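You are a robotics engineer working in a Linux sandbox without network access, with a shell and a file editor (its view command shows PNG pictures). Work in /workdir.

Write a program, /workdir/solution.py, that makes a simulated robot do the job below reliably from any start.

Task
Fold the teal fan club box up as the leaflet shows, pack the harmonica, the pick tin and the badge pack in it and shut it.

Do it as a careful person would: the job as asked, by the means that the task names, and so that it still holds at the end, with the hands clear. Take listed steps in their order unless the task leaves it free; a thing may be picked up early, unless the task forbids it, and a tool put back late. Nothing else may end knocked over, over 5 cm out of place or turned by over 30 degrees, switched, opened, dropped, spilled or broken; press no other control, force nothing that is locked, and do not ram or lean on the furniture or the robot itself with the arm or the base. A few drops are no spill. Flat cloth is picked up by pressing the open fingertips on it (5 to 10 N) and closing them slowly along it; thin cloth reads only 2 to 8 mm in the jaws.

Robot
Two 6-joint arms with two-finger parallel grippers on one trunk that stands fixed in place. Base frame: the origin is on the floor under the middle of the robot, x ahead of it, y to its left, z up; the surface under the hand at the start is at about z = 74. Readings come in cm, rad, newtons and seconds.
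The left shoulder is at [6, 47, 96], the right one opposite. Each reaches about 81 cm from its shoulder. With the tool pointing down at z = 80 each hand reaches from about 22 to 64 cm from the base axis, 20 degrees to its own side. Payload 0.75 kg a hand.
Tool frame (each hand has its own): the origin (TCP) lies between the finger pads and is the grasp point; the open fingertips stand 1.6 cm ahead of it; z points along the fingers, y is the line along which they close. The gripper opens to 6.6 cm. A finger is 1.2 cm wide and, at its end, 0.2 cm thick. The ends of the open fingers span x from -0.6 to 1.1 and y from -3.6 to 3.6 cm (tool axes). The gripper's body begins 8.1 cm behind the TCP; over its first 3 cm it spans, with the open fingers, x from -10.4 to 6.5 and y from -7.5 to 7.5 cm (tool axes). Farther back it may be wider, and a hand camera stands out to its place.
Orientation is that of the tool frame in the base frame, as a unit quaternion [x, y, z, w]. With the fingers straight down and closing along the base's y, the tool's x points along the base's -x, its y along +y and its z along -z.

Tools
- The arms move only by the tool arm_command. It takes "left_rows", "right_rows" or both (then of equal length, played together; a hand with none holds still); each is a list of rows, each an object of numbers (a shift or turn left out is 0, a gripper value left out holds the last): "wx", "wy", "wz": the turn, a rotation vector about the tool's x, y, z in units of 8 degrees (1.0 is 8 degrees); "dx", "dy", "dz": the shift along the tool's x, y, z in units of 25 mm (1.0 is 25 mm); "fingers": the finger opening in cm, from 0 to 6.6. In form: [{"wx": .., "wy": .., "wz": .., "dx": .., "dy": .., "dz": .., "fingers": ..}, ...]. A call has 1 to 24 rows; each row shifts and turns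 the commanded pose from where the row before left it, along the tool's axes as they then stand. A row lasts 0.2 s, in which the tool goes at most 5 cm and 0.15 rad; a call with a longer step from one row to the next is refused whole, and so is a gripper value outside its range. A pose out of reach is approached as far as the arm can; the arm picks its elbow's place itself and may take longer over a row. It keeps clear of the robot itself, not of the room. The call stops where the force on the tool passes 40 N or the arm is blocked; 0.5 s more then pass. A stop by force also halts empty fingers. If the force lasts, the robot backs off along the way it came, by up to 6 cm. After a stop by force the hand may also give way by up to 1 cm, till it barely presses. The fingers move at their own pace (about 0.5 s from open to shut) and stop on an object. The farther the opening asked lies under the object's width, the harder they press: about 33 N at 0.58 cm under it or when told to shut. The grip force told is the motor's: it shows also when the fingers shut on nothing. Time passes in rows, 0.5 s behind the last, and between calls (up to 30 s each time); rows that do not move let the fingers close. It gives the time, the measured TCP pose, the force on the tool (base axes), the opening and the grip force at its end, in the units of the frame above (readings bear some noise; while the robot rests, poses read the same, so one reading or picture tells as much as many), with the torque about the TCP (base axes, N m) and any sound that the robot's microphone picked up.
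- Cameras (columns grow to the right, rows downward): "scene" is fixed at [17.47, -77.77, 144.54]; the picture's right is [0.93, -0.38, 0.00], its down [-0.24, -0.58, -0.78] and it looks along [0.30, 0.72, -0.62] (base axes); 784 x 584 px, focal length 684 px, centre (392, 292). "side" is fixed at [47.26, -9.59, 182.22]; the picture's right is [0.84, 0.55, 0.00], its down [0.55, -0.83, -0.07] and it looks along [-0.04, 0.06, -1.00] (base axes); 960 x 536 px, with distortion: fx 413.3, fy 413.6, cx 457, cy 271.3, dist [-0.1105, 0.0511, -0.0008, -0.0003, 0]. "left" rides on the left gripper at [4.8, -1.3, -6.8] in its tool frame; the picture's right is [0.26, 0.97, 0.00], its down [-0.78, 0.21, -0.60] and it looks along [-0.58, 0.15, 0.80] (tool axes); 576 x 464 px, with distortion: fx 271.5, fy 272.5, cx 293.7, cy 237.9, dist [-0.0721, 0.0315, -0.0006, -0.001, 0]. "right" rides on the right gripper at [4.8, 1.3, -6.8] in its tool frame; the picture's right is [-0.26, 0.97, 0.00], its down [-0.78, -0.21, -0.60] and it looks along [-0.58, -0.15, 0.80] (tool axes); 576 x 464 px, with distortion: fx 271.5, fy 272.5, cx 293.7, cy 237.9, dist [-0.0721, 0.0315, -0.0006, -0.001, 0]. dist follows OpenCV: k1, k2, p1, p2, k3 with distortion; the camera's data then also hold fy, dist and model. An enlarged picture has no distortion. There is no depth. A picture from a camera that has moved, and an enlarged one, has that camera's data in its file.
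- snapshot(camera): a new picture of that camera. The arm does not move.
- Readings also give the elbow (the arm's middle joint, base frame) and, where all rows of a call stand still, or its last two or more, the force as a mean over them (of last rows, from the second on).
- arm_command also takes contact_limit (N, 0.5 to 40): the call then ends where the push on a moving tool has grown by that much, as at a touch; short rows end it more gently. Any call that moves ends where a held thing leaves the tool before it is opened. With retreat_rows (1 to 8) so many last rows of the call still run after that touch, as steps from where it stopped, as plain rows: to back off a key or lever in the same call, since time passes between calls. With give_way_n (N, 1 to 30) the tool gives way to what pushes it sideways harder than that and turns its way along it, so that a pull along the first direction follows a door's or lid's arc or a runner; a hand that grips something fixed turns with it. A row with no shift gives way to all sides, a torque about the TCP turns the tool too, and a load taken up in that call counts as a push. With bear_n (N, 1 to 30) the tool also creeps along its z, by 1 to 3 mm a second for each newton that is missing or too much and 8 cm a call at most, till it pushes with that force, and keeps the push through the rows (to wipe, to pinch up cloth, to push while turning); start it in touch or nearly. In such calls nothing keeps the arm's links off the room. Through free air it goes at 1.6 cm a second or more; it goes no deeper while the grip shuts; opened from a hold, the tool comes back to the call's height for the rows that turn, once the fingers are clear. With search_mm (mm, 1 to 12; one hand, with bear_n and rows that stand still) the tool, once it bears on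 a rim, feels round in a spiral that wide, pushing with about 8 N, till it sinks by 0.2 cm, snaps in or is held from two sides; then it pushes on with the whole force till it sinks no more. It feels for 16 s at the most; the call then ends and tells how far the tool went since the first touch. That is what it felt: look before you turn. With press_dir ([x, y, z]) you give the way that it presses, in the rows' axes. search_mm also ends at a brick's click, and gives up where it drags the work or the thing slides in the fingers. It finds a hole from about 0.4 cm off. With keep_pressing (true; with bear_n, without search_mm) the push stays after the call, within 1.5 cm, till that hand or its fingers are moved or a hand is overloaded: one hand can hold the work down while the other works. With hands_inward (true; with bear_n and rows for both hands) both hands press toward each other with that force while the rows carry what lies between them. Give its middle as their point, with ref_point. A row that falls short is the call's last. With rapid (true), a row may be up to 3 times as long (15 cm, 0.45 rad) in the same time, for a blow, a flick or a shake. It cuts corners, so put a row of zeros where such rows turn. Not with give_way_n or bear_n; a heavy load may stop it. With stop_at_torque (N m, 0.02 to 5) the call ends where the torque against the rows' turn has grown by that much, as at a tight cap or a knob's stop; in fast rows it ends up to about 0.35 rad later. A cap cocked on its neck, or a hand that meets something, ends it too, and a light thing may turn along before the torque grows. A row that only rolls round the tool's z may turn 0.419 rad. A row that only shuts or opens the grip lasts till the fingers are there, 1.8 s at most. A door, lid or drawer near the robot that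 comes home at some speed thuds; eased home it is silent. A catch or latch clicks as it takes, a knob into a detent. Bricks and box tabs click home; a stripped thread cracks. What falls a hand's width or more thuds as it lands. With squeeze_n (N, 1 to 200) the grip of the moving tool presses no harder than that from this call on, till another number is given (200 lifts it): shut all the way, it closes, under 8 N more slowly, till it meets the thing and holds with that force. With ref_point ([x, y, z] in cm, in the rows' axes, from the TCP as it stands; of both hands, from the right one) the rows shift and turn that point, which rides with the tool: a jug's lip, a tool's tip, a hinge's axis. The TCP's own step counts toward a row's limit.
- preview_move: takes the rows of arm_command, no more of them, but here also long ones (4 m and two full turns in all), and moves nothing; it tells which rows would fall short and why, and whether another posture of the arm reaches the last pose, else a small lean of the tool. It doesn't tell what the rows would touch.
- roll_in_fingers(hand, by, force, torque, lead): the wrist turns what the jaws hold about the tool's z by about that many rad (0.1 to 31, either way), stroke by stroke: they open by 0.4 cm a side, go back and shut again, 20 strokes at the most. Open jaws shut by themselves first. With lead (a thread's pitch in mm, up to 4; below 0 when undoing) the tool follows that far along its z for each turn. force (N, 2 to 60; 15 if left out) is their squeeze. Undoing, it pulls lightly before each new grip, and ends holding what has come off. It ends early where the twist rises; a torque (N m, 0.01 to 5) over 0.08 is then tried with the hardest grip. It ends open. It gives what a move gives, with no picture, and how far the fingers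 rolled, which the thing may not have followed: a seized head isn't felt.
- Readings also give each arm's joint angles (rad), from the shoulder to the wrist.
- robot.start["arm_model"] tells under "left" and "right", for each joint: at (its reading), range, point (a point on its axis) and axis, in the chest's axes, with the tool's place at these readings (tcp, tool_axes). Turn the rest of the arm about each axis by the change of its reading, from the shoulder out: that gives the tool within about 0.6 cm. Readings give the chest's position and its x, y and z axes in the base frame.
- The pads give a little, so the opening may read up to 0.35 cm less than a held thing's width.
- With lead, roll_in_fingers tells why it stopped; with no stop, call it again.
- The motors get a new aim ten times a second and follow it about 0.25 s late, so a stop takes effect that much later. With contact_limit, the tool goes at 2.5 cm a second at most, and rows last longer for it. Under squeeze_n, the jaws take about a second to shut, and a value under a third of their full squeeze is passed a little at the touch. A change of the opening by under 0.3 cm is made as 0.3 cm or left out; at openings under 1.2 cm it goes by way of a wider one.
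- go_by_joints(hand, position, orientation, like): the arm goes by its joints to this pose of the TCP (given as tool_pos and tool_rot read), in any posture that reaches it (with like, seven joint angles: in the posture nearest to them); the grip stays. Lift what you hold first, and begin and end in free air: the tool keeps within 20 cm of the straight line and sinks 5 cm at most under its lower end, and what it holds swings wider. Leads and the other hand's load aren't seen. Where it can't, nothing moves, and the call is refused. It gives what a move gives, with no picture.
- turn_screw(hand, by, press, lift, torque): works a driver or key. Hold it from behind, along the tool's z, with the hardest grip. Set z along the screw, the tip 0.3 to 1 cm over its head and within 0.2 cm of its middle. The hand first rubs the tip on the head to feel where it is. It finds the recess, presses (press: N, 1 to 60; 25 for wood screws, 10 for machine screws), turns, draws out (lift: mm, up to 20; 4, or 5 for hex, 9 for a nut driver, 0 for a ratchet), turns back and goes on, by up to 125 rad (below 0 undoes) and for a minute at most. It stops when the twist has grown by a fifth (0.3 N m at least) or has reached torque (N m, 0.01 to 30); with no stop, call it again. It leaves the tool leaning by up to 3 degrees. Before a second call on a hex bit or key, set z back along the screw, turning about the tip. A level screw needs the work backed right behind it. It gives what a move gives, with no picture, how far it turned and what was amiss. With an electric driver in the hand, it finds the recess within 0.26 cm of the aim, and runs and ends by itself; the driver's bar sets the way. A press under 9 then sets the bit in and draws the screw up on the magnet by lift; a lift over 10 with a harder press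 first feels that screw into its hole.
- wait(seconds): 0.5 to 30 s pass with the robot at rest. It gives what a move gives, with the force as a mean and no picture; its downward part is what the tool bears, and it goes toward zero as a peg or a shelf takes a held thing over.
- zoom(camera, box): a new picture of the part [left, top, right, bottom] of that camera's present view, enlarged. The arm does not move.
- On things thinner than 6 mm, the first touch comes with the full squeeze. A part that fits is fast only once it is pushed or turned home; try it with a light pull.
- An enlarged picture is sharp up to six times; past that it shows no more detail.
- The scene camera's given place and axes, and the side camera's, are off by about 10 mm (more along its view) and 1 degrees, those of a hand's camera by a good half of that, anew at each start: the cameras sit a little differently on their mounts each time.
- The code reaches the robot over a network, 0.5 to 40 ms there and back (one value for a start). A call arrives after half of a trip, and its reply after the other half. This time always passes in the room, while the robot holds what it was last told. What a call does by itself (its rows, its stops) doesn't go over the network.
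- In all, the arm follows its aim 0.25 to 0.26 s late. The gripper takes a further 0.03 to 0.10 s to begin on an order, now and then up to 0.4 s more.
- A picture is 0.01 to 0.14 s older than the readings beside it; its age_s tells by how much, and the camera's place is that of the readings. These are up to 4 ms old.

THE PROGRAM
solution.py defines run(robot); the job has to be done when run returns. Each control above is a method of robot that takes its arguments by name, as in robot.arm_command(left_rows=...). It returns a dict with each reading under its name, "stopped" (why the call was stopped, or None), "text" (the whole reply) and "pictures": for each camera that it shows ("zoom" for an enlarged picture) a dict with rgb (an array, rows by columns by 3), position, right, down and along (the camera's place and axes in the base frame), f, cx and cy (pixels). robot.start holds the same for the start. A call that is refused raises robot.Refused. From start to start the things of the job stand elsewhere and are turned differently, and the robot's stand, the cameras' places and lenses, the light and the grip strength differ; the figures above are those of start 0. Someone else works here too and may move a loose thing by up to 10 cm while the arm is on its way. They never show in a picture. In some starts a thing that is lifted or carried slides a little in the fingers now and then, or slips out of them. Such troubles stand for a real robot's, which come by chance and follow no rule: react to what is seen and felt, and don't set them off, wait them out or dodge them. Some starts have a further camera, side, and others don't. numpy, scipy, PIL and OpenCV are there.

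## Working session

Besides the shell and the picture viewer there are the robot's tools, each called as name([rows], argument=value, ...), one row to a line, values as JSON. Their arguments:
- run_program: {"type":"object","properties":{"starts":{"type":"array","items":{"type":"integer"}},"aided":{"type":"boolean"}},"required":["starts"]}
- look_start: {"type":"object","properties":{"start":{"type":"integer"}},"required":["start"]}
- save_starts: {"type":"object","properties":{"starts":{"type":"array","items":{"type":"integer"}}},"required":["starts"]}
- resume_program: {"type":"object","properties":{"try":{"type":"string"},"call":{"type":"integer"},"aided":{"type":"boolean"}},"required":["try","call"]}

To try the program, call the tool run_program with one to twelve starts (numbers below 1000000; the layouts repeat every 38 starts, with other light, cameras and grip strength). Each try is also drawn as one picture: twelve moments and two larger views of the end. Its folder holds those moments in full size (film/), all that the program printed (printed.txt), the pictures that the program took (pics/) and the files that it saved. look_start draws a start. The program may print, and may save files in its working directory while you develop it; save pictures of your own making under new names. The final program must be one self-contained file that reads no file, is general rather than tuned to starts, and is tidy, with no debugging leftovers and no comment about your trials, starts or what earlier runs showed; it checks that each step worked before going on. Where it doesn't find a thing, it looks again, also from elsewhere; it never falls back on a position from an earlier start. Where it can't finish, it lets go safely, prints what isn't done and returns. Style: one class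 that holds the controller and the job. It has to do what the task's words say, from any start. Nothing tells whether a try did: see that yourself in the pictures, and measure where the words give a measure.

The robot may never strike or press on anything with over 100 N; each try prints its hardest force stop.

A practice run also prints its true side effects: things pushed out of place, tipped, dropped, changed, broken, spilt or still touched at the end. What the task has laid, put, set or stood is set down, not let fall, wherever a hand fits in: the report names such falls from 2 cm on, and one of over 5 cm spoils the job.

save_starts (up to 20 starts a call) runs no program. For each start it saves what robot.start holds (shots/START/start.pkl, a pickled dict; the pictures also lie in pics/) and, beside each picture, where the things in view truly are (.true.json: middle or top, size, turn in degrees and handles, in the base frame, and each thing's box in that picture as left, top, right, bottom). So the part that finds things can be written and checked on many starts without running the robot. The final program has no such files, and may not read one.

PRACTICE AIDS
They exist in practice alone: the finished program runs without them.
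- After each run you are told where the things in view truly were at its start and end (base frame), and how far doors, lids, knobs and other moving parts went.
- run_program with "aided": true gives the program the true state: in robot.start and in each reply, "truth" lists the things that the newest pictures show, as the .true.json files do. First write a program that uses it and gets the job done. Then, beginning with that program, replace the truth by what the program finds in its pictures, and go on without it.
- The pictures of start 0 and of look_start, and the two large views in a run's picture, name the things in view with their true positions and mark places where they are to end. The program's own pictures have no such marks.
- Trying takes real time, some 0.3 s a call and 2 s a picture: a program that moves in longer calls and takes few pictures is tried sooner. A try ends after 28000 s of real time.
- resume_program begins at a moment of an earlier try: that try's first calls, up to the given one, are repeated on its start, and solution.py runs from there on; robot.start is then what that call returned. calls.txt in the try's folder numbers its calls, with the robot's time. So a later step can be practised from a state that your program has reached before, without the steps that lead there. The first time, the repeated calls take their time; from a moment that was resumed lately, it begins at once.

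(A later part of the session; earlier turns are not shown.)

```bash
cd /workdir && ls && wc -l src/*.py && cat src/a_geom.py
```

```text
dev
pics
runs
shots
solution.py
src
src_v1
src_v10
src_v11
src_v2
src_v3
src_v4
src_v5
src_v6
src_v7
src_v8
src_v9
start0
  421 src/a_geom.py
  502 src/b_core.py
 1031 src/c_job.py
 1954 total
"""Fold the teal mailer box as its leaflet shows, pack the three gifts and shut the lid.

Lengths are in cm and fold angles in degrees.  The box frame has its origin in the middle
of the floor panel: u points to the far side, v to the front wall, w up.
"""
import itertools
import re

import cv2
import numpy as np
from scipy.ndimage import gaussian_filter1d
from scipy.spatial.transform import Rotation

TABLE = 74.0
HALF = 0.15  # half the card's thickness
HANDS = ("left", "right")
OPEN = 6.6
TIP = 1.6  # the fingertips' lead over the TCP
DOWN = np.diag([-1.0, 1.0, -1.0])
X, Y, Z = np.eye(3)
SIGN = {"far": 1, "near": -1, "front": 1, "back": -1}
SIDES = ("near", "far")
STAND = 20.0, 84.0  # the robot's stand lies nearer than this x and lower than this z
BODY = np.array([(-10.4, 0, -8.1), (-10.4, 0, -13), (6.5, 0, -5.8), (0, -7.5, -8.1), (0, 7.5, -8.1)])
# Size of each gift; its place in the box (u, v, yaw); and its tilt as it is set down there, which
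# keeps the fingers off the walls and the wrist within reach.
GIFTS = {"harmonica": ((10.2, 2.7, 1.9), (-0.5, -5.0, 180), 32),
         "pick tin": ((6.2, 4.6, 1.9), (-2.9, 1.8, 90), 5),
         "badge pack": ((8.5, 5.0, 2.0), (3.3, 2.1, 90), -10)}
BOARD = 0.9  # thickness of the board that the gifts lie on
SLANTS = [(tilt, pitch) for pitch in (16, 30) for tilt in (0, 8, -8)]  # of a hand that grips a gift: across it, along it


class Trouble(Exception):
    """A step could not be done."""


class Hitch(Trouble):
    """Something went otherwise than planned; the step may be tried again."""


# ---------------------------------------------------------------- geometry

def unit(v):
    v = np.asarray(v, float)
    return v / np.linalg.norm(v)


def turn(vector):
    """Rotation matrix of a rotation vector in radians."""
    return cv2.Rodrigues(np.asarray(vector, float))[0]


def rot(axis, degrees):
    return turn(unit(axis) * np.radians(degrees))


def rotvec(matrix):
    return Rotation.from_matrix(matrix).as_rotvec()


def frame(rotation=np.eye(3), origin=(0, 0, 0)):
    pose = np.eye(4)
    pose[:3, :3], pose[:3, 3] = rotation, origin
    return pose


def about(point, rotation):
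    return frame(rotation, point - rotation @ point)


def inverse(pose):
    return frame(pose[:3, :3].T, -pose[:3, :3].T @ pose[:3, 3])


def carry(pose, points):
    return np.asarray(points, float) @ pose[:3, :3].T + pose[:3, 3]


def twist(six):
    return frame(turn(six[3:]), six[:3])


def polar(degrees):
    return np.array([np.cos(np.radians(degrees)), np.sin(np.radians(degrees))])


def wrap(degrees):
    return (degrees + 180) % 360 - 180


def within(polygon, points):
    a, b = polygon, np.roll(polygon, -1, 0)
    x, y = points[:, :1], points[:, 1:2]
    cut = (b[:, 0] - a[:, 0]) * (y - a[:, 1]) / (b[:, 1] - a[:, 1] + 1e-12) + a[:, 0]
    return (((a[:, 1] > y) != (b[:, 1] > y)) & (x < cut)).sum(1) % 2 == 1


def attitude(lean, spin):
    """Tool axes: fingers down, spun about the vertical, then leant so that they point along lean."""
    return turn(np.radians([lean[1], -lean[0], 0])) @ rot(Z, spin) @ DOWN


def fingertips(rotation, point):
    """The TCP pose with these axes that has the point between the fingertips at point."""
    return frame(rotation, point) @ frame(origin=(-0.25, 0, -TIP))


def lean_and_spin(rotation):
    along = rotation[:, 2]
    size = np.hypot(*along[:2])
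    lean = along[:2] / max(size, 1e-9) * np.degrees(np.arctan2(size, -along[2]))
    upright = turn(np.radians([-lean[1], lean[0], 0])) @ rotation
    return lean, np.degrees(np.arctan2(-upright[0, 1], upright[1, 1]))


# ---------------------------------------------------------------- the blank

def make_panels():
    """Name -> (parent, point on the crease, crease axis, anticlockwise outline when flat)."""
    def mirrored(half):
        return half + [(-u, v) for u, v in half[::-1]]

    panels = {
        "floor": (None, (0, 0), (1, 0), mirrored([(8.15, -8.66), (8.15, 8.66)])),
        "front": ("floor", (0, 8.66), (1, 0), mirrored([(8.15, 8.66), (8.15, 13.66)])),
        "top": ("front", (0, 13.66), (1, 0), mirrored([(7.82, 13.66), (7.82, 14.32)])),
        "inner": ("top", (0, 14.32), (1, 0), mirrored(
            [(7.82, 14.32), (7.57, 19.1), (6.15, 19.1), (5.95, 19.4), (2.95, 19.4), (2.75, 19.1)])),
        "back": ("floor", (0, -8.66), (-1, 0), mirrored([(8.15, -13.66), (8.15, -8.66)])),
        "lid": ("back", (0, -13.66), (-1, 0), mirrored([(7.82, -29.8), (7.82, -13.66)])),
        "flap": ("lid", (0, -29.8), (-1, 0), mirrored([(6.05, -33.95), (7.2, -29.8)])),
    }
    for name, sign in (("near", -1), ("far", 1)):
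        parts = {
            "": ("floor", (8.15, 0), (0, -sign), [(8.15, -8.33), (13.15, -8.33), (13.15, 8.33), (8.15, 8.33)]),
            " front ear": (name, (0, 8.33), (1, 0),
                           [(8.45, 8.33), (12.98, 8.33), (12.98, 12.15), (12.0, 14.26), (8.45, 14.26)]),
            " back ear": (name, (0, -8.33), (-1, 0),
                          [(8.45, -14.14), (11.98, -14.14), (12.98, -12.1), (12.98, -8.33), (8.45, -8.33)]),
            " wing": ("lid", (7.82, 0), (0, -sign), [(7.82, -29.1), (11.87, -27.6), (11.87, -18.8), (10.92, -16.95),
                                                     (9.83, -15.47), (8.85, -14.68), (7.82, -14.27)]),
        }
        for part, (parent, (u, v), axis, outline) in parts.items():
            panels[name + part] = (parent, (sign * u, v), axis, [(sign * a, b) for a, b in outline][::sign])
    return {name: (parent, np.array([*point, 0.0]), np.array([*axis, 0.0]), np.array(outline, float))
            for name, (parent, point, axis, outline) in panels.items()}


PANELS = make_panels()
NAMES = list(PANELS)
CREASES = NAMES[1:]
SEARCHED_WITH = {"front": "inner", "back": "lid"}
SLOTS = [np.array([(u + a * 1.8, 8.0 + b * 0.21) for a, b in ((-1, -1), (-1, 1), (1, 1), (1, -1))])
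         for u in (-4.45, 4.45)]


def carried_by(crease, panel):
    return panel is not None and (panel == crease or carried_by(crease, PANELS[panel][0]))


CARRIES = np.array([[carried_by(crease, panel) for panel in NAMES] for crease in CREASES])


def springback(angle):
    """The angle at which a crease comes to rest after being bent that far."""
    return max(0, 0.6 * (angle - 15))


def panel_frames(box, angles):
    frames = {"floor": box}
    for name, angle in zip(CREASES, angles):
        parent, point, axis, _ = PANELS[name]
        frames[name] = frames[parent] @ about(point, rot(axis, angle))
    return np.array([frames[name] for name in NAMES])


def make_edges(step=0.5):
    """Points along all cut edges: panel number, place on the flat blank, direction."""
    outlines = [(k, PANELS[name][3]) for k, name in enumerate(NAMES)] + [(0, slot) for slot in SLOTS]
    panel, place, way = [], [], []
    for k, outline in outlines:
        for a, b in zip(outline, np.roll(outline, -1, 0)):
            count = int(np.linalg.norm(b - a) / step)
            for share in (np.arange(count) + 0.5) / max(count, 1):
                point, along = a + share * (b - a), unit(b - a)
                beyond = (point + 0.05 * np.array([along[1], -along[0]]))[None]
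                crease = any(within(other, beyond)[0] for _, other in outlines[:len(NAMES)])
                in_slot = any(within(slot, beyond)[0] for slot in SLOTS)
                panel.append((k, crease and not in_slot))
                place.append([*point, 0])
                way.append([*along, 0])
    return np.array(panel)[:, 0], np.array(panel)[:, 1] == 1, np.array(place), np.array(way)


EDGE_PANEL, EDGE_IS_CREASE, EDGE_PLACE, EDGE_WAY = make_edges()


def first_hit(frames, eye, rays):
    """How far along each ray the first panel lies, and its number (-1 for none)."""
    depth, which = np.full(len(rays), np.inf), np.full(len(rays), -1)
    for k, pose in enumerate(frames):
        start, way = carry(inverse(pose), eye), rays @ pose[:3, :3]
        for face in (-HALF, HALF):
            reach = (face - start[2]) / np.where(abs(way[:, 2]) < 1e-9, 1e-9, way[:, 2])
            spot = (start + reach[:, None] * way)[:, :2]
            hit = (reach > 0) & (reach < depth) & within(PANELS[NAMES[k]][3], spot)
            if k == 0:
                hit &= ~within(SLOTS[0], spot) & ~within(SLOTS[1], spot)
            depth[hit], which[hit] = reach[hit], k
    return depth, which


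# ---------------------------------------------------------------- pictures

def read_picture(data):
    axes = np.column_stack([data["right"], data["down"], data["along"]])
    return {"rgb": data["rgb"],
            "smooth": cv2.GaussianBlur(data["rgb"].astype("f4"), (0, 0), 0.8),
            "pose": frame(Rotation.from_matrix(axes).as_matrix(), data["position"]),
            "lens": np.array([[data["f"], 0, data["cx"] - 0.5], [0, data.get("fy", data["f"]), data["cy"] - 0.5],
                              [0, 0, 1.0]]),
            "dist": np.array(data.get("dist", np.zeros(5)), float)}


def project(picture, pose, points):
    """Pixels of base-frame points for a camera at pose; far outside the picture for points behind it."""
    local = carry(inverse(pose), points)
    depth = np.maximum(local[..., 2], 1e-3)
    x, y = np.clip(local[..., 0] / depth, -3, 3), np.clip(local[..., 1] / depth, -3, 3)
    k1, k2, p1, p2, k3 = picture["dist"]
    r = x * x + y * y
    gain = 1 + r * (k1 + r * (k2 + r * k3))
    bent = np.stack([x * gain + 2 * p1 * x * y + p2 * (r + 2 * x * x),
                     y * gain + p1 * (r + 2 * y * y) + 2 * p2 * x * y], -1)
    return np.where(local[..., 2:] > 1, bent * np.diag(picture["lens"])[:2] + picture["lens"][:2, 2], -1e4)


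def rays_of(picture, pose, pixels):
    flat = cv2.undistortPoints(np.asarray(pixels, float).reshape(-1, 1, 2), picture["lens"], picture["dist"])
    return np.column_stack([flat.reshape(-1, 2), np.ones(len(flat))]) @ pose[:3, :3].T


def in_view(picture, pixels, margin=3):
    height, width = picture["rgb"].shape[:2]
    return ((pixels > margin) & (pixels < (width - 1 - margin, height - 1 - margin))).all(-1)


def colours_at(picture, pixels):
    return cv2.remap(picture["smooth"], pixels[..., 0].astype("f4"), pixels[..., 1].astype("f4"), cv2.INTER_LINEAR)


def tealness(colours):
    return (colours[..., 1] - colours[..., 0]) / (colours[..., 1] + colours[..., 0] + 12)


def visible_edges(picture, pose, frames, wanted=True):
    """Where the camera sees a teal face end: edge number, point in its panel, pixel, outward normal."""
    own = frames[EDGE_PANEL]

    def placed(local):
        return np.einsum("nij,nj->ni", own[:, :3, :3], local) + own[:, :3, 3]

    def pixels_of(local):
        return project(picture, pose, placed(local))

    middle = pixels_of(EDGE_PLACE)
    normal = (pixels_of(EDGE_PLACE + 0.05 * EDGE_WAY) - middle)[:, ::-1] * (1, -1)
    normal /= np.linalg.norm(normal, axis=1)[:, None] + 1e-9
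    normal *= np.sign(((pixels_of(EDGE_PLACE + 0.05 * np.cross(EDGE_WAY, Z)) - middle) * normal).sum(1))[:, None]
    face = np.sign(((pose[:3, 3] - own[:, :3, 3]) * own[:, :3, 2]).sum(1))
    cut_width = 2 * ((pixels_of(EDGE_PLACE - HALF * face[:, None] * Z) - middle) * normal).sum(1)
    face = np.where(EDGE_IS_CREASE & (cut_width > 0), -face, face)
    cut_width = np.where(EDGE_IS_CREASE, 0, np.maximum(cut_width, 0))
    local = EDGE_PLACE + HALF * face[:, None] * Z
    pixels = pixels_of(local)
    index = np.flatnonzero(in_view(picture, pixels) & normal.any(1) & wanted)
    if len(index):
        beyond = pixels[index] + (cut_width[index, None] + 1) * normal[index]
        depth, behind = first_hit(frames, pose[:3, 3], rays_of(picture, pose, beyond))
        free = depth > carry(inverse(pose), placed(local)[index])[:, 2] + 0.8
        index = index[free & ((behind < 0) | (cut_width[index] > 1.5))]
    return index, local[index], pixels[index], normal[index]


def best_peak(strength, allowed, steps, reach):
    """For each row, the offset of the strongest allowed peak (nearer ones are favoured) and its height."""
    peak = (strength >= np.roll(strength, 1, 1)) & (strength > np.roll(strength, -1, 1))
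    score = np.where(peak & allowed & (abs(steps) <= reach), strength * np.exp(-0.5 * (steps / reach) ** 2), 0)
    rows, k = np.arange(len(score)), np.clip(score.argmax(1), 1, len(steps) - 2)
    a, b, c = strength[rows, k - 1], strength[rows, k], strength[rows, k + 1]
    return steps[k] + 0.25 * (a - c) / np.minimum(a - 2 * b + c, -1e-6), score.max(1)


def match_outline(picture, pixels, normals, reach):
    """Search along each normal for the end of the teal: found, offset."""
    steps = np.arange(-np.max(reach) - 6, np.max(reach) + 6.01, 0.5)
    colours = colours_at(picture, pixels[:, None] + steps[None, :, None] * normals[:, None])
    red, teal = colours[..., 0], tealness(colours)
    inside, red_inside = np.roll(teal, 4, 1), np.roll(red, 4, 1)
    tan_outside = np.max([(np.roll(teal, -k, 1) < 0.5 * inside) & (np.roll(red, -k, 1) > 1.05 * red_inside)
                          for k in (2, 4, 7)], 0)
    fall = np.gradient(gaussian_filter1d(red - colours[..., 1], 1.0, axis=1), axis=1)
    offset, score = best_peak(fall, (inside > 0.1) & tan_outside, steps, np.reshape(reach, (-1, 1)))
    return score > 1, offset


def edge_votes(picture, pixels, normals):
    """How well the picture bears out these edges."""
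    if len(pixels) == 0:
        return 0
    found = match_outline(picture, pixels, normals, 4.0)[0]
    inside = colours_at(picture, (pixels - 5 * normals)[None])[0]
    return np.where(found, 1, -0.3 * (tealness(inside) > 0.1) - (tealness(inside) < -0.06) * (inside[:, 0] > 70)).sum()


def agreement(picture, pose, frames, wanted):
    """For each panel, how many of the wanted edge points the picture shows, and how many it belies."""
    index, _, pixels, normals = visible_edges(picture, pose, frames, wanted)
    if len(index) == 0:
        return np.zeros((2, len(NAMES)))
    found = match_outline(picture, pixels, normals, 3.0)[0]
    inside, outside = (teal_evidence(colours_at(picture, (pixels + k * normals)[None])[0]) for k in (-4, 8))
    bare = first_hit(frames, pose[:3, 3], rays_of(picture, pose, pixels + 8 * normals))[1] < 0
    belied = ~found & ((inside < 0) | (inside + outside == 2) & bare)
    return np.array([np.bincount(EDGE_PANEL[index], counted, len(NAMES)) for counted in (found, belied)])


MAP_ORIGIN, MAP_CELL, MAP_SHAPE = np.array([0.0, -80.0]), 0.5, (200, 280)
MAP_XY = MAP_ORIGIN + MAP_CELL * np.dstack(np.meshgrid(*map(np.arange, MAP_SHAPE), indexing="ij"))


def from_above(picture, pose, height, places=MAP_XY):
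    """The picture's colours on a level grid; black where it shows nothing."""
    points = np.dstack([places, np.full(places.shape[:2], height)])
    return colours_at(picture, project(picture, pose, points))


def teal_evidence(colours):
    """1 for the card's teal, -1 for anything else that is bright, 0 for the robot and for shade."""
    teal = tealness(colours)
    return (teal > 0.12) * 1.0 - ((teal < -0.04) & (colours[..., 0] > 60))


def silhouette(faces, view, yaw):
    """The map cells that these faces hide, round the place that the line of sight (view) leads to."""
    half = 90
    mask = np.zeros((2 * half + 1,) * 2, "u1")
    for corners in faces:
        turned = corners @ rot(Z, yaw).T
        shadow = turned - turned[:, 2:] * (turned + view) / np.minimum(turned[:, 2:] + view[2], -5)
        cv2.fillPoly(mask, [np.round(shadow[:, 1::-1] / MAP_CELL + half).astype("i4")], 1)
    return mask


def silhouette_score(evidence, sure, whole):
    """For each cell of a map, how well a silhouette fits there: evidence in its sure part, and none round that."""
    template = 1.0 * sure - (cv2.dilate(sure, np.ones((13, 13), "u1")) > whole)
    return cv2.filter2D(evidence, -1, template / sure.sum(), borderType=cv2.BORDER_CONSTANT)


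def chroma(colours):
    """Log ratios of red to green and of green to blue."""
    return -np.diff(np.log(colours + 4), axis=-1)


def wood_colour(picture, pose):
    """The table's colour in a picture that shows it in front of the robot."""
    colours = from_above(picture, pose, TABLE)[(abs(MAP_XY - (48, -10)) < (14, 35)).all(-1)]
    return np.median(colours[(tealness(colours) < -0.04) & (colours[:, 0] > 70)], 0)


def gift_evidence(name, colours, wood):
    """1 for a gift's colours, -1 for others, 0 for what may hide them: the fingers, deep shade and glare."""
    red, yellow = np.moveaxis(chroma(colours) - chroma(wood), -1, 0)
    light = colours.max(-1) / wood.max()
    if name == "pick tin":
        own = (red > 0.32) & (yellow < -0.1)
    elif name == "badge pack":
        own = (yellow > 0.2) & (abs(red) < 0.3)
    else:
        own = (yellow < -0.2) & (abs(red + 0.22) < 0.13) & (light > 0.5) | (abs(red - 0.35) < 0.17) & (abs(yellow + 0.1) < 0.15)
    unsure = (light < 0.3) | (colours[..., 1] > 1.35 * wood[1]) & (name == "badge pack")
    return np.where(own & (light > 0.2), 1.0, unsure - 1.0)


def is_ground(colours, wood):
    """Where a picture shows the table, the board or the card."""
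    wooden = (abs(chroma(colours) - chroma(wood)) < 0.15).all(-1) & (colours.max(-1) > 0.5 * wood.max())
    return wooden | (tealness(colours) > 0.12)


def table_edge(picture, pose, wood):
    """The x from which on a picture shows the table's top."""
    colours = from_above(picture, pose, TABLE, MAP_XY[:, abs(MAP_XY[0, :, 1] + 10) < 40])
    wooden = (abs(chroma(colours) - chroma(wood)) < 0.12).all(-1) & (colours.max(-1) > 0.6 * wood.max())
    solid = cv2.morphologyEx(wooden.astype("u1"), cv2.MORPH_OPEN, np.ones((5, 5)))
    return np.percentile(MAP_XY[solid.argmax(0)[solid.any(0)], 0, 0], 25) if solid.any() else np.inf


def gift_corners(name, place):
    """The corners, lower four first, of a gift that lies at place (x, y, z of its underside, yaw)."""
    corners = [(a / 2, b / 2, c) for c in (0, 1) for a, b in ((-1, -1), (1, -1), (1, 1), (-1, 1))]
    return carry(frame(rot(Z, place[3]), place[:3]), np.multiply(corners, GIFTS[name][0]))


def covered(evidence, pixels):
    """The evidence within the convex hull of these pixels."""
    mask = np.zeros(evidence.shape, "u1")
    cv2.fillConvexPoly(mask, cv2.convexHull(np.round(16 * np.clip(pixels, -2000, 2000)).astype("i4")), 1, shift=4)
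    return evidence[mask > 0]


def climb(score, start, steps):
    """Go from start to where score is highest, by ever smaller steps."""
    place = np.array(start, float)
    for size in (1, 1, 1, 0.5, 0.5, 0.25, 0.25, 0.25, 0.12, 0.12, 0.06):
        for step in np.multiply(steps, size):
            place = max((place, place + step, place - step), key=score)
    return place
```

```bash
cd /workdir && cat src/b_core.py
```

```text
# Layout of the estimate: box (x, y, yaw), fold angles, joint and camera-mount errors of each
# arm, errors of the fixed cameras, and the jitter of the newest picture.
BOX, FOLDS = slice(0, 3), slice(3, 17)
ERRORS = {"left": slice(17, 29), "right": slice(29, 41), "scene": slice(41, 47), "side": slice(47, 53)}
JITTER = slice(53, 59)
ARM_SPREAD = [0.015, 0.015, 0.015, 0.05, 0.05, 0.05] + [0.45] * 3 + [0.01] * 3
FIXED_SPREAD = [1.2, 1.2, 2.0, 0.018, 0.018, 0.018]
JITTER_SPREAD = np.array([0.04] * 3 + [0.002] * 3)
CREEP = 1.5  # how far a raised fold may have moved by itself since it was last seen
JOINTS = [0, 1, 3, 4, 5, 6]
STIFFNESS = np.array([60, 240, 260, 70, 300, 30])  # of the joints, N m per rad
# Silhouette of a finger in the tool frame (y from its inner tip), as straight pieces.
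FINGER_LINES = np.array([[(1.32, 1.34, -0.9), (0.8, 0.2, 1.67)], [(0.55, 0.01, 1.67), (-0.17, 0.0, 1.67)],
                         [(-0.17, 0.0, 1.67), (-1.11, 0.26, -0.9)]])


class BoxPacker:
    def __init__(self, robot):
        self.robot = robot
        self.reading = robot.start
        self.arms = {}
        for hand in HANDS:
            model = robot.start["arm_model"][hand]
            self.arms[hand] = {
                "rest": np.array(model["at"])[JOINTS],
                "range": np.array(model["range"])[JOINTS],
                "points": np.array(model["point"])[JOINTS] + robot.start["chest position"],
                "axes": np.array([unit(model["axis"][k]) for k in JOINTS]),
                "tool": frame(Rotation.from_matrix(np.transpose(model["tool_axes"])).as_matrix(),
                              np.add(model["tcp"], robot.start["chest position"]))}
        self.mount = {hand: inverse(self.read_pose(hand)) @ read_picture(robot.start["pictures"][hand])["pose"]
                      for hand in HANDS}
        self.command = {hand: self.read_pose(hand) for hand in HANDS}
        self.aim = {hand: self.read_joints(hand) for hand in HANDS}
        self.slack = {hand: np.zeros(6) for hand in HANDS}
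        self.learnt = {hand: np.zeros((2, 6)) for hand in HANDS}
        self.fixed_cameras = [name for name in ("scene", "side") if name in robot.start["pictures"]]
        self.holding = dict.fromkeys(HANDS)
        self.wood = {}  # the table's colour for each camera
        self.edge = STAND[0]  # x of the table's near edge
        self.gifts = {}  # where each was last seen
        self.fetched_at = None  # the left hand's pose as it took the gift that it carries
        self.ground = 0.0  # height of a fingertip that bears on the card
        self.clicks = 0
        self.state = np.zeros(59)
        self.state[BOX] = 40, -12, 0
        self.cover = np.diag(np.square([3, 3, 4] + [0.3] * 14 + ARM_SPREAD * 2 + FIXED_SPREAD * 2 + [1] * 6))

    # ------------------------------------------------------------ kinematics

    def read_pose(self, hand):
        return frame(Rotation.from_quat(self.reading[hand + "_tool_rot"]).as_matrix(),
                     self.reading[hand + "_tool_pos"])

    def read_joints(self, hand):
        return np.array(self.reading[hand + "_joint angles"])[JOINTS]

    def forward(self, hand, joints):
        """Tool pose and Jacobian at these joint angles."""
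        arm, chain, points, axes = self.arms[hand], np.eye(4), [], []
        for point, axis, angle in zip(arm["points"], arm["axes"], joints - arm["rest"]):
            points.append(carry(chain, point))
            axes.append(chain[:3, :3] @ axis)
            chain = chain @ about(point, turn(axis * angle))
        tool = chain @ arm["tool"]
        return tool, np.hstack([np.cross(axes, tool[:3, 3] - points), axes]).T

    def solve(self, hand, pose, seed):
        """Joint angles near seed that reach pose, or None."""
        joints = seed.copy()
        for _ in range(30):
            tool, jacobian = self.forward(hand, joints)
            miss = np.r_[pose[:3, 3] - tool[:3, 3], rotvec(pose[:3, :3] @ tool[:3, :3].T)]
            if abs(miss[:3]).max() < 0.002 and abs(miss[3:]).max() < 1e-4:
                return joints
            step = np.linalg.lstsq(jacobian, miss, rcond=None)[0]
            joints += step * min(1, 0.4 / abs(step).max())
            joints[2] = max(joints[2], 0.2)
        return None

    def joint_errors(self, hand):
        return self.state[ERRORS[hand]][:6]

    def tool(self, hand):
        """Where the tool truly is."""
        joints = self.read_joints(hand)
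        return (self.forward(hand, joints + self.joint_errors(hand))[0] @ inverse(self.forward(hand, joints)[0])
                @ self.read_pose(hand))

    def posture(self, hand, pose):
        """True joint angles for pose with the elbow up and the wrist unflipped, or None if out of range."""
        arm = self.arms[hand]
        wrist = carry(pose, [0, 0, -20]) - arm["points"][1]
        home = arm["points"][4] - arm["points"][1]
        swing = np.radians(wrap(np.degrees(np.arctan2(wrist[1], wrist[0]) - np.arctan2(home[1], home[0]))))
        seed = np.array([arm["rest"][0] + swing * arm["axes"][0, 2], 0.6, 1.2, 0, 1.3, 0])
        start = self.forward(hand, seed)[0]
        seed[5] += np.radians(wrap(lean_and_spin(pose[:3, :3])[1] - lean_and_spin(start[:3, :3])[1])) \
            * np.sign(arm["axes"][5, 2])
        joints = self.solve(hand, pose, seed)
        if joints is None:
            return None
        joints[5] = np.radians(wrap(np.degrees(joints[5])))
        return joints if self.in_range(hand, joints, 0.12) and joints[2] > 0.4 else None

    def reaches(self, hand, pose):
        return (carry(pose, BODY)[:, ::2] > STAND).any(1).all() and self.posture(hand, pose) is not None

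    def in_range(self, hand, joints, margin):
        low, high = self.arms[hand]["range"].T
        return ((joints - self.joint_errors(hand) > low + margin) & (joints - self.joint_errors(hand) < high - margin)).all()

    # ------------------------------------------------------------ motion

    def hear(self, reading):
        self.reading = reading
        self.clicks += sum(line.count("click") for line in reading["text"].splitlines() if line.startswith("heard"))

    def dwell(self, seconds=8):
        """A crease takes its set while it is held."""
        self.hear(self.robot.wait(seconds=seconds))

    def play(self, rows, **options):
        """Send rows ({hand: list}) in calls of at most 24."""
        count = max(map(len, rows.values()))
        for first in range(0, count, 24):
            part = {hand + "_rows": (some + [{"dx": 0}] * (count - len(some)))[first:first + 24]
                    for hand, some in rows.items()}
            self.hear(self.robot.arm_command(**part, **options))
            if self.reading["stopped"]:
                self.after_stop()
                return False
            for shift, angle in re.findall(r"short by ([\d.]+) cm and ([\d.]+) rad", self.reading["text"]):
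                if float(shift) > 1 or float(angle) > 0.12:
                    raise Hitch("a pose was out of reach")
        return True

    def after_stop(self):
        """A stop makes both arms hold where they are: take note, and let a hand that pins the box bear on again."""
        holding, self.holding, why = self.holding, dict.fromkeys(HANDS), self.reading["stopped"]
        for hand in HANDS:
            self.aim[hand], self.slack[hand] = self.read_joints(hand), np.zeros(6)
            self.command[hand] = self.forward(hand, self.aim[hand] + self.softness(hand, self.aim[hand]).mean(0))[0]
        for hand, hold in holding.items():
            if hold:
                self.pin(hand, *hold)
        self.reading["stopped"] = why

    def rows_to(self, hand, joints):
        """Rows that take the commanded pose to these read joint angles."""
        goal, rows = self.forward(hand, joints)[0], []
        whole = inverse(self.command[hand]) @ goal
        count = int(max(np.linalg.norm(whole[:3, 3]) / 4.9, np.linalg.norm(rotvec(whole[:3, :3])) / 0.148)) + 1
        for left in range(count, 0, -1):
            rest = inverse(self.command[hand]) @ goal
            shift, spin = rest[:3, 3] / left, rotvec(rest[:3, :3]) / left
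            rows.append(dict(zip(("dx", "dy", "dz", "wx", "wy", "wz"), map(float, np.r_[shift / 2.5, np.degrees(spin) / 8]))))
            self.command[hand] = self.command[hand] @ twist(np.r_[shift, spin])
        return rows

    def stretch(self, hand, point, lean, spin, seed):
        """True joint angles near seed for a pose; out of reach, the tool leans out, the more so in free air."""
        away = unit((point - self.arms[hand]["points"][0])[:2])
        for extra in range(0, 31 if point[2] > TABLE + 9 else 5):
            joints = self.solve(hand, frame(attitude(lean + extra * away, spin), point), seed)
            if joints is not None and self.in_range(hand, joints, 0.03):
                return joints
        raise Hitch(f"the {hand} hand cannot reach {np.round(point, 1)}")

    def trace(self, hand, poses, pace):
        """True joint angles, one set a row, along straight lines through poses."""
        joints = self.aim[hand] + self.joint_errors(hand)
        last, track = self.forward(hand, joints)[0], []
        for pose in poses:
            (lean_a, spin_a), (lean_b, spin_b) = lean_and_spin(last[:3, :3]), lean_and_spin(pose[:3, :3])
            spin = wrap(spin_b - spin_a)
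            limit = self.arms[hand]["range"][5, 1]
            end = self.posture(hand, pose)
            if end is not None and abs(end[5] - joints[5] - np.radians(spin) * np.sign(self.arms[hand]["axes"][5, 2])) > limit:
                spin -= 360 * np.sign(spin)
            swing = np.radians(np.hypot(np.linalg.norm(lean_b - lean_a), spin))
            count = int(max(np.linalg.norm(pose[:3, 3] - last[:3, 3]) / pace, swing / min(0.13, 0.08 * pace))) + 1
            for share in np.arange(1, count + 1) / count:
                joints = self.stretch(hand, last[:3, 3] + share * (pose[:3, 3] - last[:3, 3]),
                                      lean_a + share * (lean_b - lean_a), spin_a + share * spin, joints)
                track.append(joints)
            last = pose
        return track

    def softness(self, hand, joints):
        """The lead that each joint needs over its aim while it turns down, and while it turns up."""
        wrist = carry(self.forward(hand, joints)[0], [0, 0, -14]) - self.arms[hand]["points"][1]
        load = np.hypot(*wrist[:2]) / 50
        sag = np.radians([0, -1.0 * load, -0.45, 0, -0.05, 0])
        drag = np.radians([0.16, 0.35 + 0.45 * load, 0.36, 0.12, 0.18, 0.15])
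        return np.array([sag - drag, sag + drag]) + self.learnt[hand]

    def rows_at(self, hand, joints, force=np.zeros(3)):
        """Rows to these read joint angles, led for friction and for a force (N, base axes) to be exerted."""
        self.aim[hand] = joints
        low, high = self.softness(hand, joints)
        lead = (low + high + self.slack[hand] * (high - low)) / 2
        lead += self.forward(hand, joints)[1][:3].T @ force / 100 / STIFFNESS
        return self.rows_to(hand, joints + lead)

    def rows_for(self, hand, poses, pace=3.0, fingers=None, force=np.zeros(3), firm=False):
        """Rows through true poses.  If firm, the shoulder's friction is never counted on to help with the force."""
        rows = []
        for joints in self.trace(hand, poses, pace):
            joints = joints - self.joint_errors(hand)
            self.slack[hand] = np.clip(self.slack[hand] + (joints - self.aim[hand]) / np.radians(0.12), -1, 1)
            if firm:
                self.slack[hand][1] = 1
            rows += self.rows_at(hand, joints, force)
        if fingers is not None:
            rows[0]["fingers"] = float(fingers)
        return rows

    def move(self, hand, poses, pace=3.0, fingers=None, rest=0, press=0, push=(0, 0), firm=False, may_stop=False,
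             **options):
        """Go through poses, bearing down with press newtons and along u, v with push."""
        self.holding[hand] = None
        for _ in range(5):
            rows = self.rows_for(hand, poses, pace, fingers, self.box()[:3, :3] @ [*push, -press], firm)
            if self.play({hand: rows + [{"dx": 0}] * rest}, **options):
                return True
            if "left the tool" not in self.reading["stopped"] or self.fetched_at is not None:
                break
            gaps = [np.linalg.norm((pose - self.tool(hand))[:3] * (10, 10, 10, 1)) for pose in poses]
            poses = poses[int(np.argmin(gaps)):]
        if not may_stop:
            raise Hitch(f"the {hand} hand was stopped")
        return False

    def pin(self, hand, pose, press):
        if not self.move(hand, [pose], 0.5, rest=1, press=press, may_stop=True):
            press *= 0.7
            self.move(hand, [pose], 0.5, rest=1, press=press)
        self.holding[hand] = pose, press

    def lag(self, hand):
        """From the TCP to its aim, in base axes."""
        return self.forward(hand, self.aim[hand])[0][:3, 3] - self.read_pose(hand)[:3, 3]

    def settle(self, hand, tolerance=0.1):
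        """In free air, work off what friction has left between the tool and its aim."""
        for _ in range(4):
            if np.linalg.norm(self.lag(hand)) < tolerance:
                break
            miss = self.aim[hand] - self.read_joints(hand)
            self.learnt[hand] += 0.8 * miss * [self.slack[hand] == -1, self.slack[hand] == 1]
            self.learnt[hand] = np.clip(self.learnt[hand], -0.02, 0.02)
            self.slack[hand] = np.where(abs(miss) > 0.001, np.sign(miss), self.slack[hand])
            self.play({hand: self.rows_at(hand, self.aim[hand]) + [{"dx": 0}]})

    def synchronise(self, hand):
        """In free air, make the robot's commanded pose a known one."""
        self.aim[hand], self.slack[hand] = self.read_joints(hand), np.zeros(6)
        self.learnt[hand] = np.zeros((2, 6))
        pose = self.forward(hand, self.aim[hand] + self.softness(hand, self.aim[hand]).mean(0))[0]
        self.hear(self.robot.go_by_joints(hand=hand, position=pose[:3, 3].tolist(),
                                          orientation=Rotation.from_matrix(pose[:3, :3]).as_quat().tolist()))
        self.command[hand] = pose

    def grip(self, hand, opening, rows=3, **options):
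        self.play({hand: [{"fingers": float(opening)}] * rows}, **options)

    def width(self, hand):
        return self.reading[hand + "_grip_width"]

    def load(self, hand):
        """The downward push that the motors tell, their friction included."""
        return self.reading[hand + "_ft_force"][2]

    def squeeze(self, hand):
        return self.reading[hand + "_grasp_force"]

    # ------------------------------------------------------------ the estimate

    def box(self, state=None):
        x, y, yaw = (self.state if state is None else state)[BOX]
        return frame(rot(Z, yaw), (x, y, TABLE + HALF))

    def fold(self, name):
        return self.state[3 + CREASES.index(name)]

    def frames(self, state=None):
        state = self.state if state is None else state
        return panel_frames(self.box(state), state[FOLDS])

    def forget(self, index, spread, value=None):
        """Widen one entry of the estimate, after something may have moved it."""
        self.cover[index, index] += spread ** 2
        if value is not None:
            self.state[index] = value

    def expect(self, name, angle, spread):
        k = 3 + CREASES.index(name)
        self.cover[k], self.cover[:, k] = 0, 0
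        self.forget(k, spread, angle)

    def doubt(self, name):
        k = 3 + CREASES.index(name)
        return np.sqrt(self.cover[k, k])

    def loosen_box(self, shift, yaw):
        for index, spread in enumerate((shift, shift, yaw)):
            self.forget(index, spread)

    def camera(self, picture, state=None):
        """Where the camera of this picture truly was."""
        state = self.state if state is None else state
        name, pose = picture["camera"], picture["pose"]
        errors = state[ERRORS[name]]
        if name in HANDS:
            joints = picture["joints"]
            pose = self.forward(name, joints + errors[:6])[0] @ inverse(self.forward(name, joints)[0]) @ pose
        return pose @ twist(errors[-6:])

    def label(self, name, data):
        picture = dict(read_picture(data), camera=name)
        if name in HANDS:
            picture["joints"] = self.read_joints(name)
        return picture

    def snap(self, name):
        return self.label(name, self.robot.snapshot(camera=name)["pictures"][name])

    def slopes(self, picture, state, points, normals, panels):
        """Derivatives, by the state, of where points on the panels fall along the pixel normals."""
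        pose = self.camera(picture, state) @ twist(state[JITTER])
        here = project(picture, pose, points)
        pull = np.column_stack([((project(picture, pose, points + 1e-3 * axis) - here) * normals).sum(1) / 1e-3
                                for axis in np.eye(3)])
        moment = np.cross(points, pull)
        slopes, frames = np.zeros((len(points), len(state))), self.frames(state)
        slopes[:, :2] = pull[:, :2]
        slopes[:, 2] = np.radians(np.cross(points - frames[0, :3, 3], pull)[:, 2])
        for k, name in enumerate(CREASES):
            point, axis = carry(frames[k + 1], PANELS[name][1]), frames[k + 1, :3, :3] @ PANELS[name][2]
            slopes[:, 3 + k] = np.radians(np.cross(points - point, pull) @ axis) * CARRIES[k, panels]
        for k in np.r_[ERRORS[picture["camera"]], JITTER]:
            nudged = state.copy()
            nudged[k] += 1e-5
            change = (self.camera(picture, nudged) @ twist(nudged[JITTER]) @ inverse(pose) - np.eye(4)) / 1e-5
            slopes[:, k] = -pull @ change[:3, 3] - moment @ change[(2, 0, 1), (1, 2, 0)]
        return slopes

    def fit(self, picture, prior, cover, state, wanted):
        """Refine state on the wanted edges.  Gives the state and its covariance."""
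        trust = np.linalg.inv(cover)
        for shrink in (1, 0.7, 0.45, 0.3, 0.18, 0.1, 0, 0):
            index, local, pixels, normals = visible_edges(
                picture, self.camera(picture, state) @ twist(state[JITTER]), self.frames(state), wanted)
            if len(index) < 12:
                return prior, cover
            panels = EDGE_PANEL[index]

            def placed(guess):
                own = self.frames(guess)[panels]
                return np.einsum("nij,nj->ni", own[:, :3, :3], local) + own[:, :3, 3]

            slopes = self.slopes(picture, state, placed(state), normals, panels)
            width = np.sqrt(np.einsum("ni,ij,nj->n", slopes, cover, slopes))
            reach = np.maximum(3.0, shrink * np.minimum(50, 2.2 * width))
            found, offset = match_outline(picture, pixels, normals, reach)
            found &= abs(offset - slopes @ (prior - state)) < 3.5 * width + 2
            if found.sum() < 12:
                return prior, cover
            goal = pixels + offset[:, None] * normals
            for sharpness in (3, 5, 8):
                scale = np.maximum(0.7, reach / sharpness)
                pose = self.camera(picture, state) @ twist(state[JITTER])
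                miss = ((project(picture, pose, placed(state)) - goal) * normals).sum(1)
                weight = found / (1 + (miss / scale) ** 2) / (2 * scale) ** 2
                total = trust + slopes.T @ (slopes * weight[:, None])
                state = state - np.linalg.solve(total, slopes.T @ (weight * miss) + trust @ (state - prior))
        return state, np.linalg.inv(total)

    def search_folds(self, picture, pose, state, group, spreads, wanted):
        """The angles of a group of creases that the picture bears out best; None if it leaves them open."""
        entries, step = np.add(group, 3), 1.0 + len(group)
        choices = np.array(list(itertools.product(*(np.arange(max(-12, middle - 3 * spread), min(130, middle + 3 * spread), step)
                                                    for middle, spread in zip(state[entries], spreads)))))
        votes, guess = -0.5 * (((choices - state[entries]) / spreads) ** 2).sum(1), state.copy()
        for k, angles in enumerate(choices):
            guess[entries] = angles
            votes[k] += edge_votes(picture, *visible_edges(picture, pose, self.frames(guess), wanted)[2:])
        best = choices[votes.argmax()]
        rival = votes[abs(choices - best).max(1) > 9].max(initial=0)
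        return best if votes.max() > max(4 * len(group) ** 2, rival + 2.5) else None

    def track(self, picture, search, heeded):
        """Fit the estimate to the edges of the heeded panels.  Gives how the picture agrees with each panel."""
        prior, cover = self.state.copy(), self.cover.copy()
        prior[JITTER], cover[JITTER], cover[:, JITTER] = 0, 0, 0
        cover[JITTER, JITTER] = np.diag(JITTER_SPREAD ** 2)
        spread = np.sqrt(np.diag(cover)[FOLDS])
        doubtful = spread > 5

        def known():
            return (heeded & ~CARRIES[doubtful].any(0))[EDGE_PANEL]

        state, new_cover = self.fit(picture, prior, cover, prior, known())
        pose = self.camera(picture, state) @ twist(state[JITTER])
        found_one = False
        for k, name in enumerate(CREASES):
            if not search or not doubtful[k] or CARRIES[:k, k + 1][doubtful[:k]].any():
                continue
            group = [k] + [n for n in range(k + 1, len(CREASES)) if doubtful[n] and CREASES[n] == SEARCHED_WITH.get(name)]
            doubtful[group] = False
            angles = self.search_folds(picture, pose, state, group, spread[group], known() & CARRIES[k][EDGE_PANEL])
            doubtful[group] = angles is None
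            if not doubtful[k]:
                state, found_one, entries = state.copy(), True, np.add(group, 3)
                state[entries] = prior[entries] = angles
                cover[entries], cover[:, entries] = 0, 0
                cover[entries, entries] = 3 ** 2
        if found_one:
            state, new_cover = self.fit(picture, prior, cover, state, known())
        self.state, self.cover = state, new_cover
        return agreement(picture, self.camera(picture) @ twist(state[JITTER]), self.frames(), known())

    def correct(self, picture, search=True):
        """Correct the estimate by a picture, allowing for a shifted box and for bent panels.  False if nothing fits."""
        for k in 3 + np.flatnonzero(CARRIES[self.state[FOLDS] > 10].any(0)[1:]):
            self.cover[k, k] = max(self.cover[k, k], CREEP ** 2)
        state, cover, outcomes = self.state, self.cover, []
        for shift in (0, 1.2, 3):
            heeded, cost = np.ones(len(NAMES), bool), 3 * shift
            while True:
                self.state, self.cover = state.copy(), cover.copy()
                self.loosen_box(shift, 2.5 * shift)
                shown, belied = self.track(picture, search, heeded)
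                against, bent = belied.sum() + cost, belied > 5 + shown
                if against < 6 + 0.3 * shown.sum() and not outcomes and heeded.all():
                    return True
                if against < 8 + 0.5 * shown.sum():
                    outcomes.append((shown.sum() - against, self.state, self.cover))
                if not bent.any() or not heeded.all():
                    break
                heeded, cost = ~bent, cost + 0.4 * belied[bent].sum()
        _, self.state, self.cover = max(outcomes, key=lambda outcome: outcome[0], default=(0, state, cover))
        return bool(outcomes)

    def sight_fingers(self, picture):
        """Correct the hand camera's mount from where the open fingers show in its picture."""
        hand = picture["camera"]
        shares = np.linspace(0.15, 0.85, 6)[:, None, None]
        way = np.tile(FINGER_LINES[:, 1] - FINGER_LINES[:, 0], (6, 1))
        points = (FINGER_LINES[:, 0] + shares * way[:3]).reshape(-1, 3) + [0, self.reading[hand + "_grip_width"] / 2, 0]
        points, way = np.vstack([points, points * (1, -1, 1)]), np.vstack([way, way * (1, -1, 1)])
        columns = np.r_[ERRORS[hand]][6:]
        prior, trust = self.state.copy(), np.linalg.inv(self.cover)

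        def pixels_of(places, errors):
            return project(picture, self.mount[hand] @ twist(errors), places)

        state = prior.copy()
        for reach in (12, 8, 5, 3, 3):
            pixels = pixels_of(points, state[columns])
            normals = (pixels_of(points + 0.01 * way, state[columns]) - pixels)[:, ::-1] * (-1, 1)
            normals *= (np.sign(points[:, 1]) / np.linalg.norm(normals, axis=1))[:, None]
            steps = np.arange(-reach - 6, reach + 6.01, 0.5)
            green = colours_at(picture, pixels[:, None] + steps[None, :, None] * normals[:, None])[..., 1]
            offset, score = best_peak(np.gradient(gaussian_filter1d(green, 1.0, axis=1), axis=1),
                                      np.roll(green, -4, 1) > 1.5 * np.roll(green, 4, 1), steps, reach)
            if (score > 1).mean() < 0.7:
                return False
            slopes = np.zeros((len(points), len(state)))
            slopes[:, columns] = np.column_stack([((pixels_of(points, state[columns] + 1e-5 * nudge) - pixels)
                                                   * normals).sum(1) / 1e-5 for nudge in np.eye(6)])
            weight = (score > 1) / (1 + (2 * offset / reach) ** 2) / 2.5 ** 2
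            total = trust + slopes.T @ (slopes * weight[:, None])
            state = state + np.linalg.solve(total, slopes.T @ (weight * offset) - trust @ (state - prior))
        self.state, self.cover = state, np.linalg.inv(total)
        return True

    def place(self, point, lean=(0, 0), spin=0, part=(0.25, 0, TIP)):
        """The TCP pose that brings a part of the tool to a point; point, lean and spin are in the box frame."""
        return self.box() @ frame(attitude(lean, spin), point) @ frame(origin=np.negative(part))

    def locate_box(self, pictures, radius, swing):
        """Find the box, folded as estimated, within radius and swing of its estimated place, the nearer the likelier."""
        corners = [carry(pose, np.column_stack([PANELS[name][3], np.zeros(len(PANELS[name][3]))]))
                   for name, pose in zip(NAMES, panel_frames(np.eye(4), self.state[FOLDS]))]
        steady = ~(CARRIES[CREASES.index("back")] & (self.fold("back") > 10))
        gaps, turns = np.linalg.norm(MAP_XY - self.state[:2], axis=2) / radius, np.arange(-swing, swing + 1, 3)
        scores = np.where(gaps < 1, -0.35 * gaps, -np.inf) - 0.15 * abs(turns[:, None, None]) / swing
        for picture in pictures:
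            pose = self.camera(picture)
            evidence = cv2.morphologyEx(teal_evidence(from_above(picture, pose, TABLE)), cv2.MORPH_CLOSE, np.ones((15, 15)))
            for score, yaw in zip(scores, self.state[2] + turns):
                view = (self.box() - pose)[:3, 3]
                score += silhouette_score(evidence, silhouette(itertools.compress(corners, steady), view, yaw),
                                          silhouette(corners, view, yaw))
        best, row, column = np.unravel_index(scores.argmax(), scores.shape)
        self.cover[BOX], self.cover[:, BOX] = 0, 0
        self.state[BOX] = *MAP_XY[row, column], self.state[2] + turns[best]
        self.loosen_box(2.5, 4)
```

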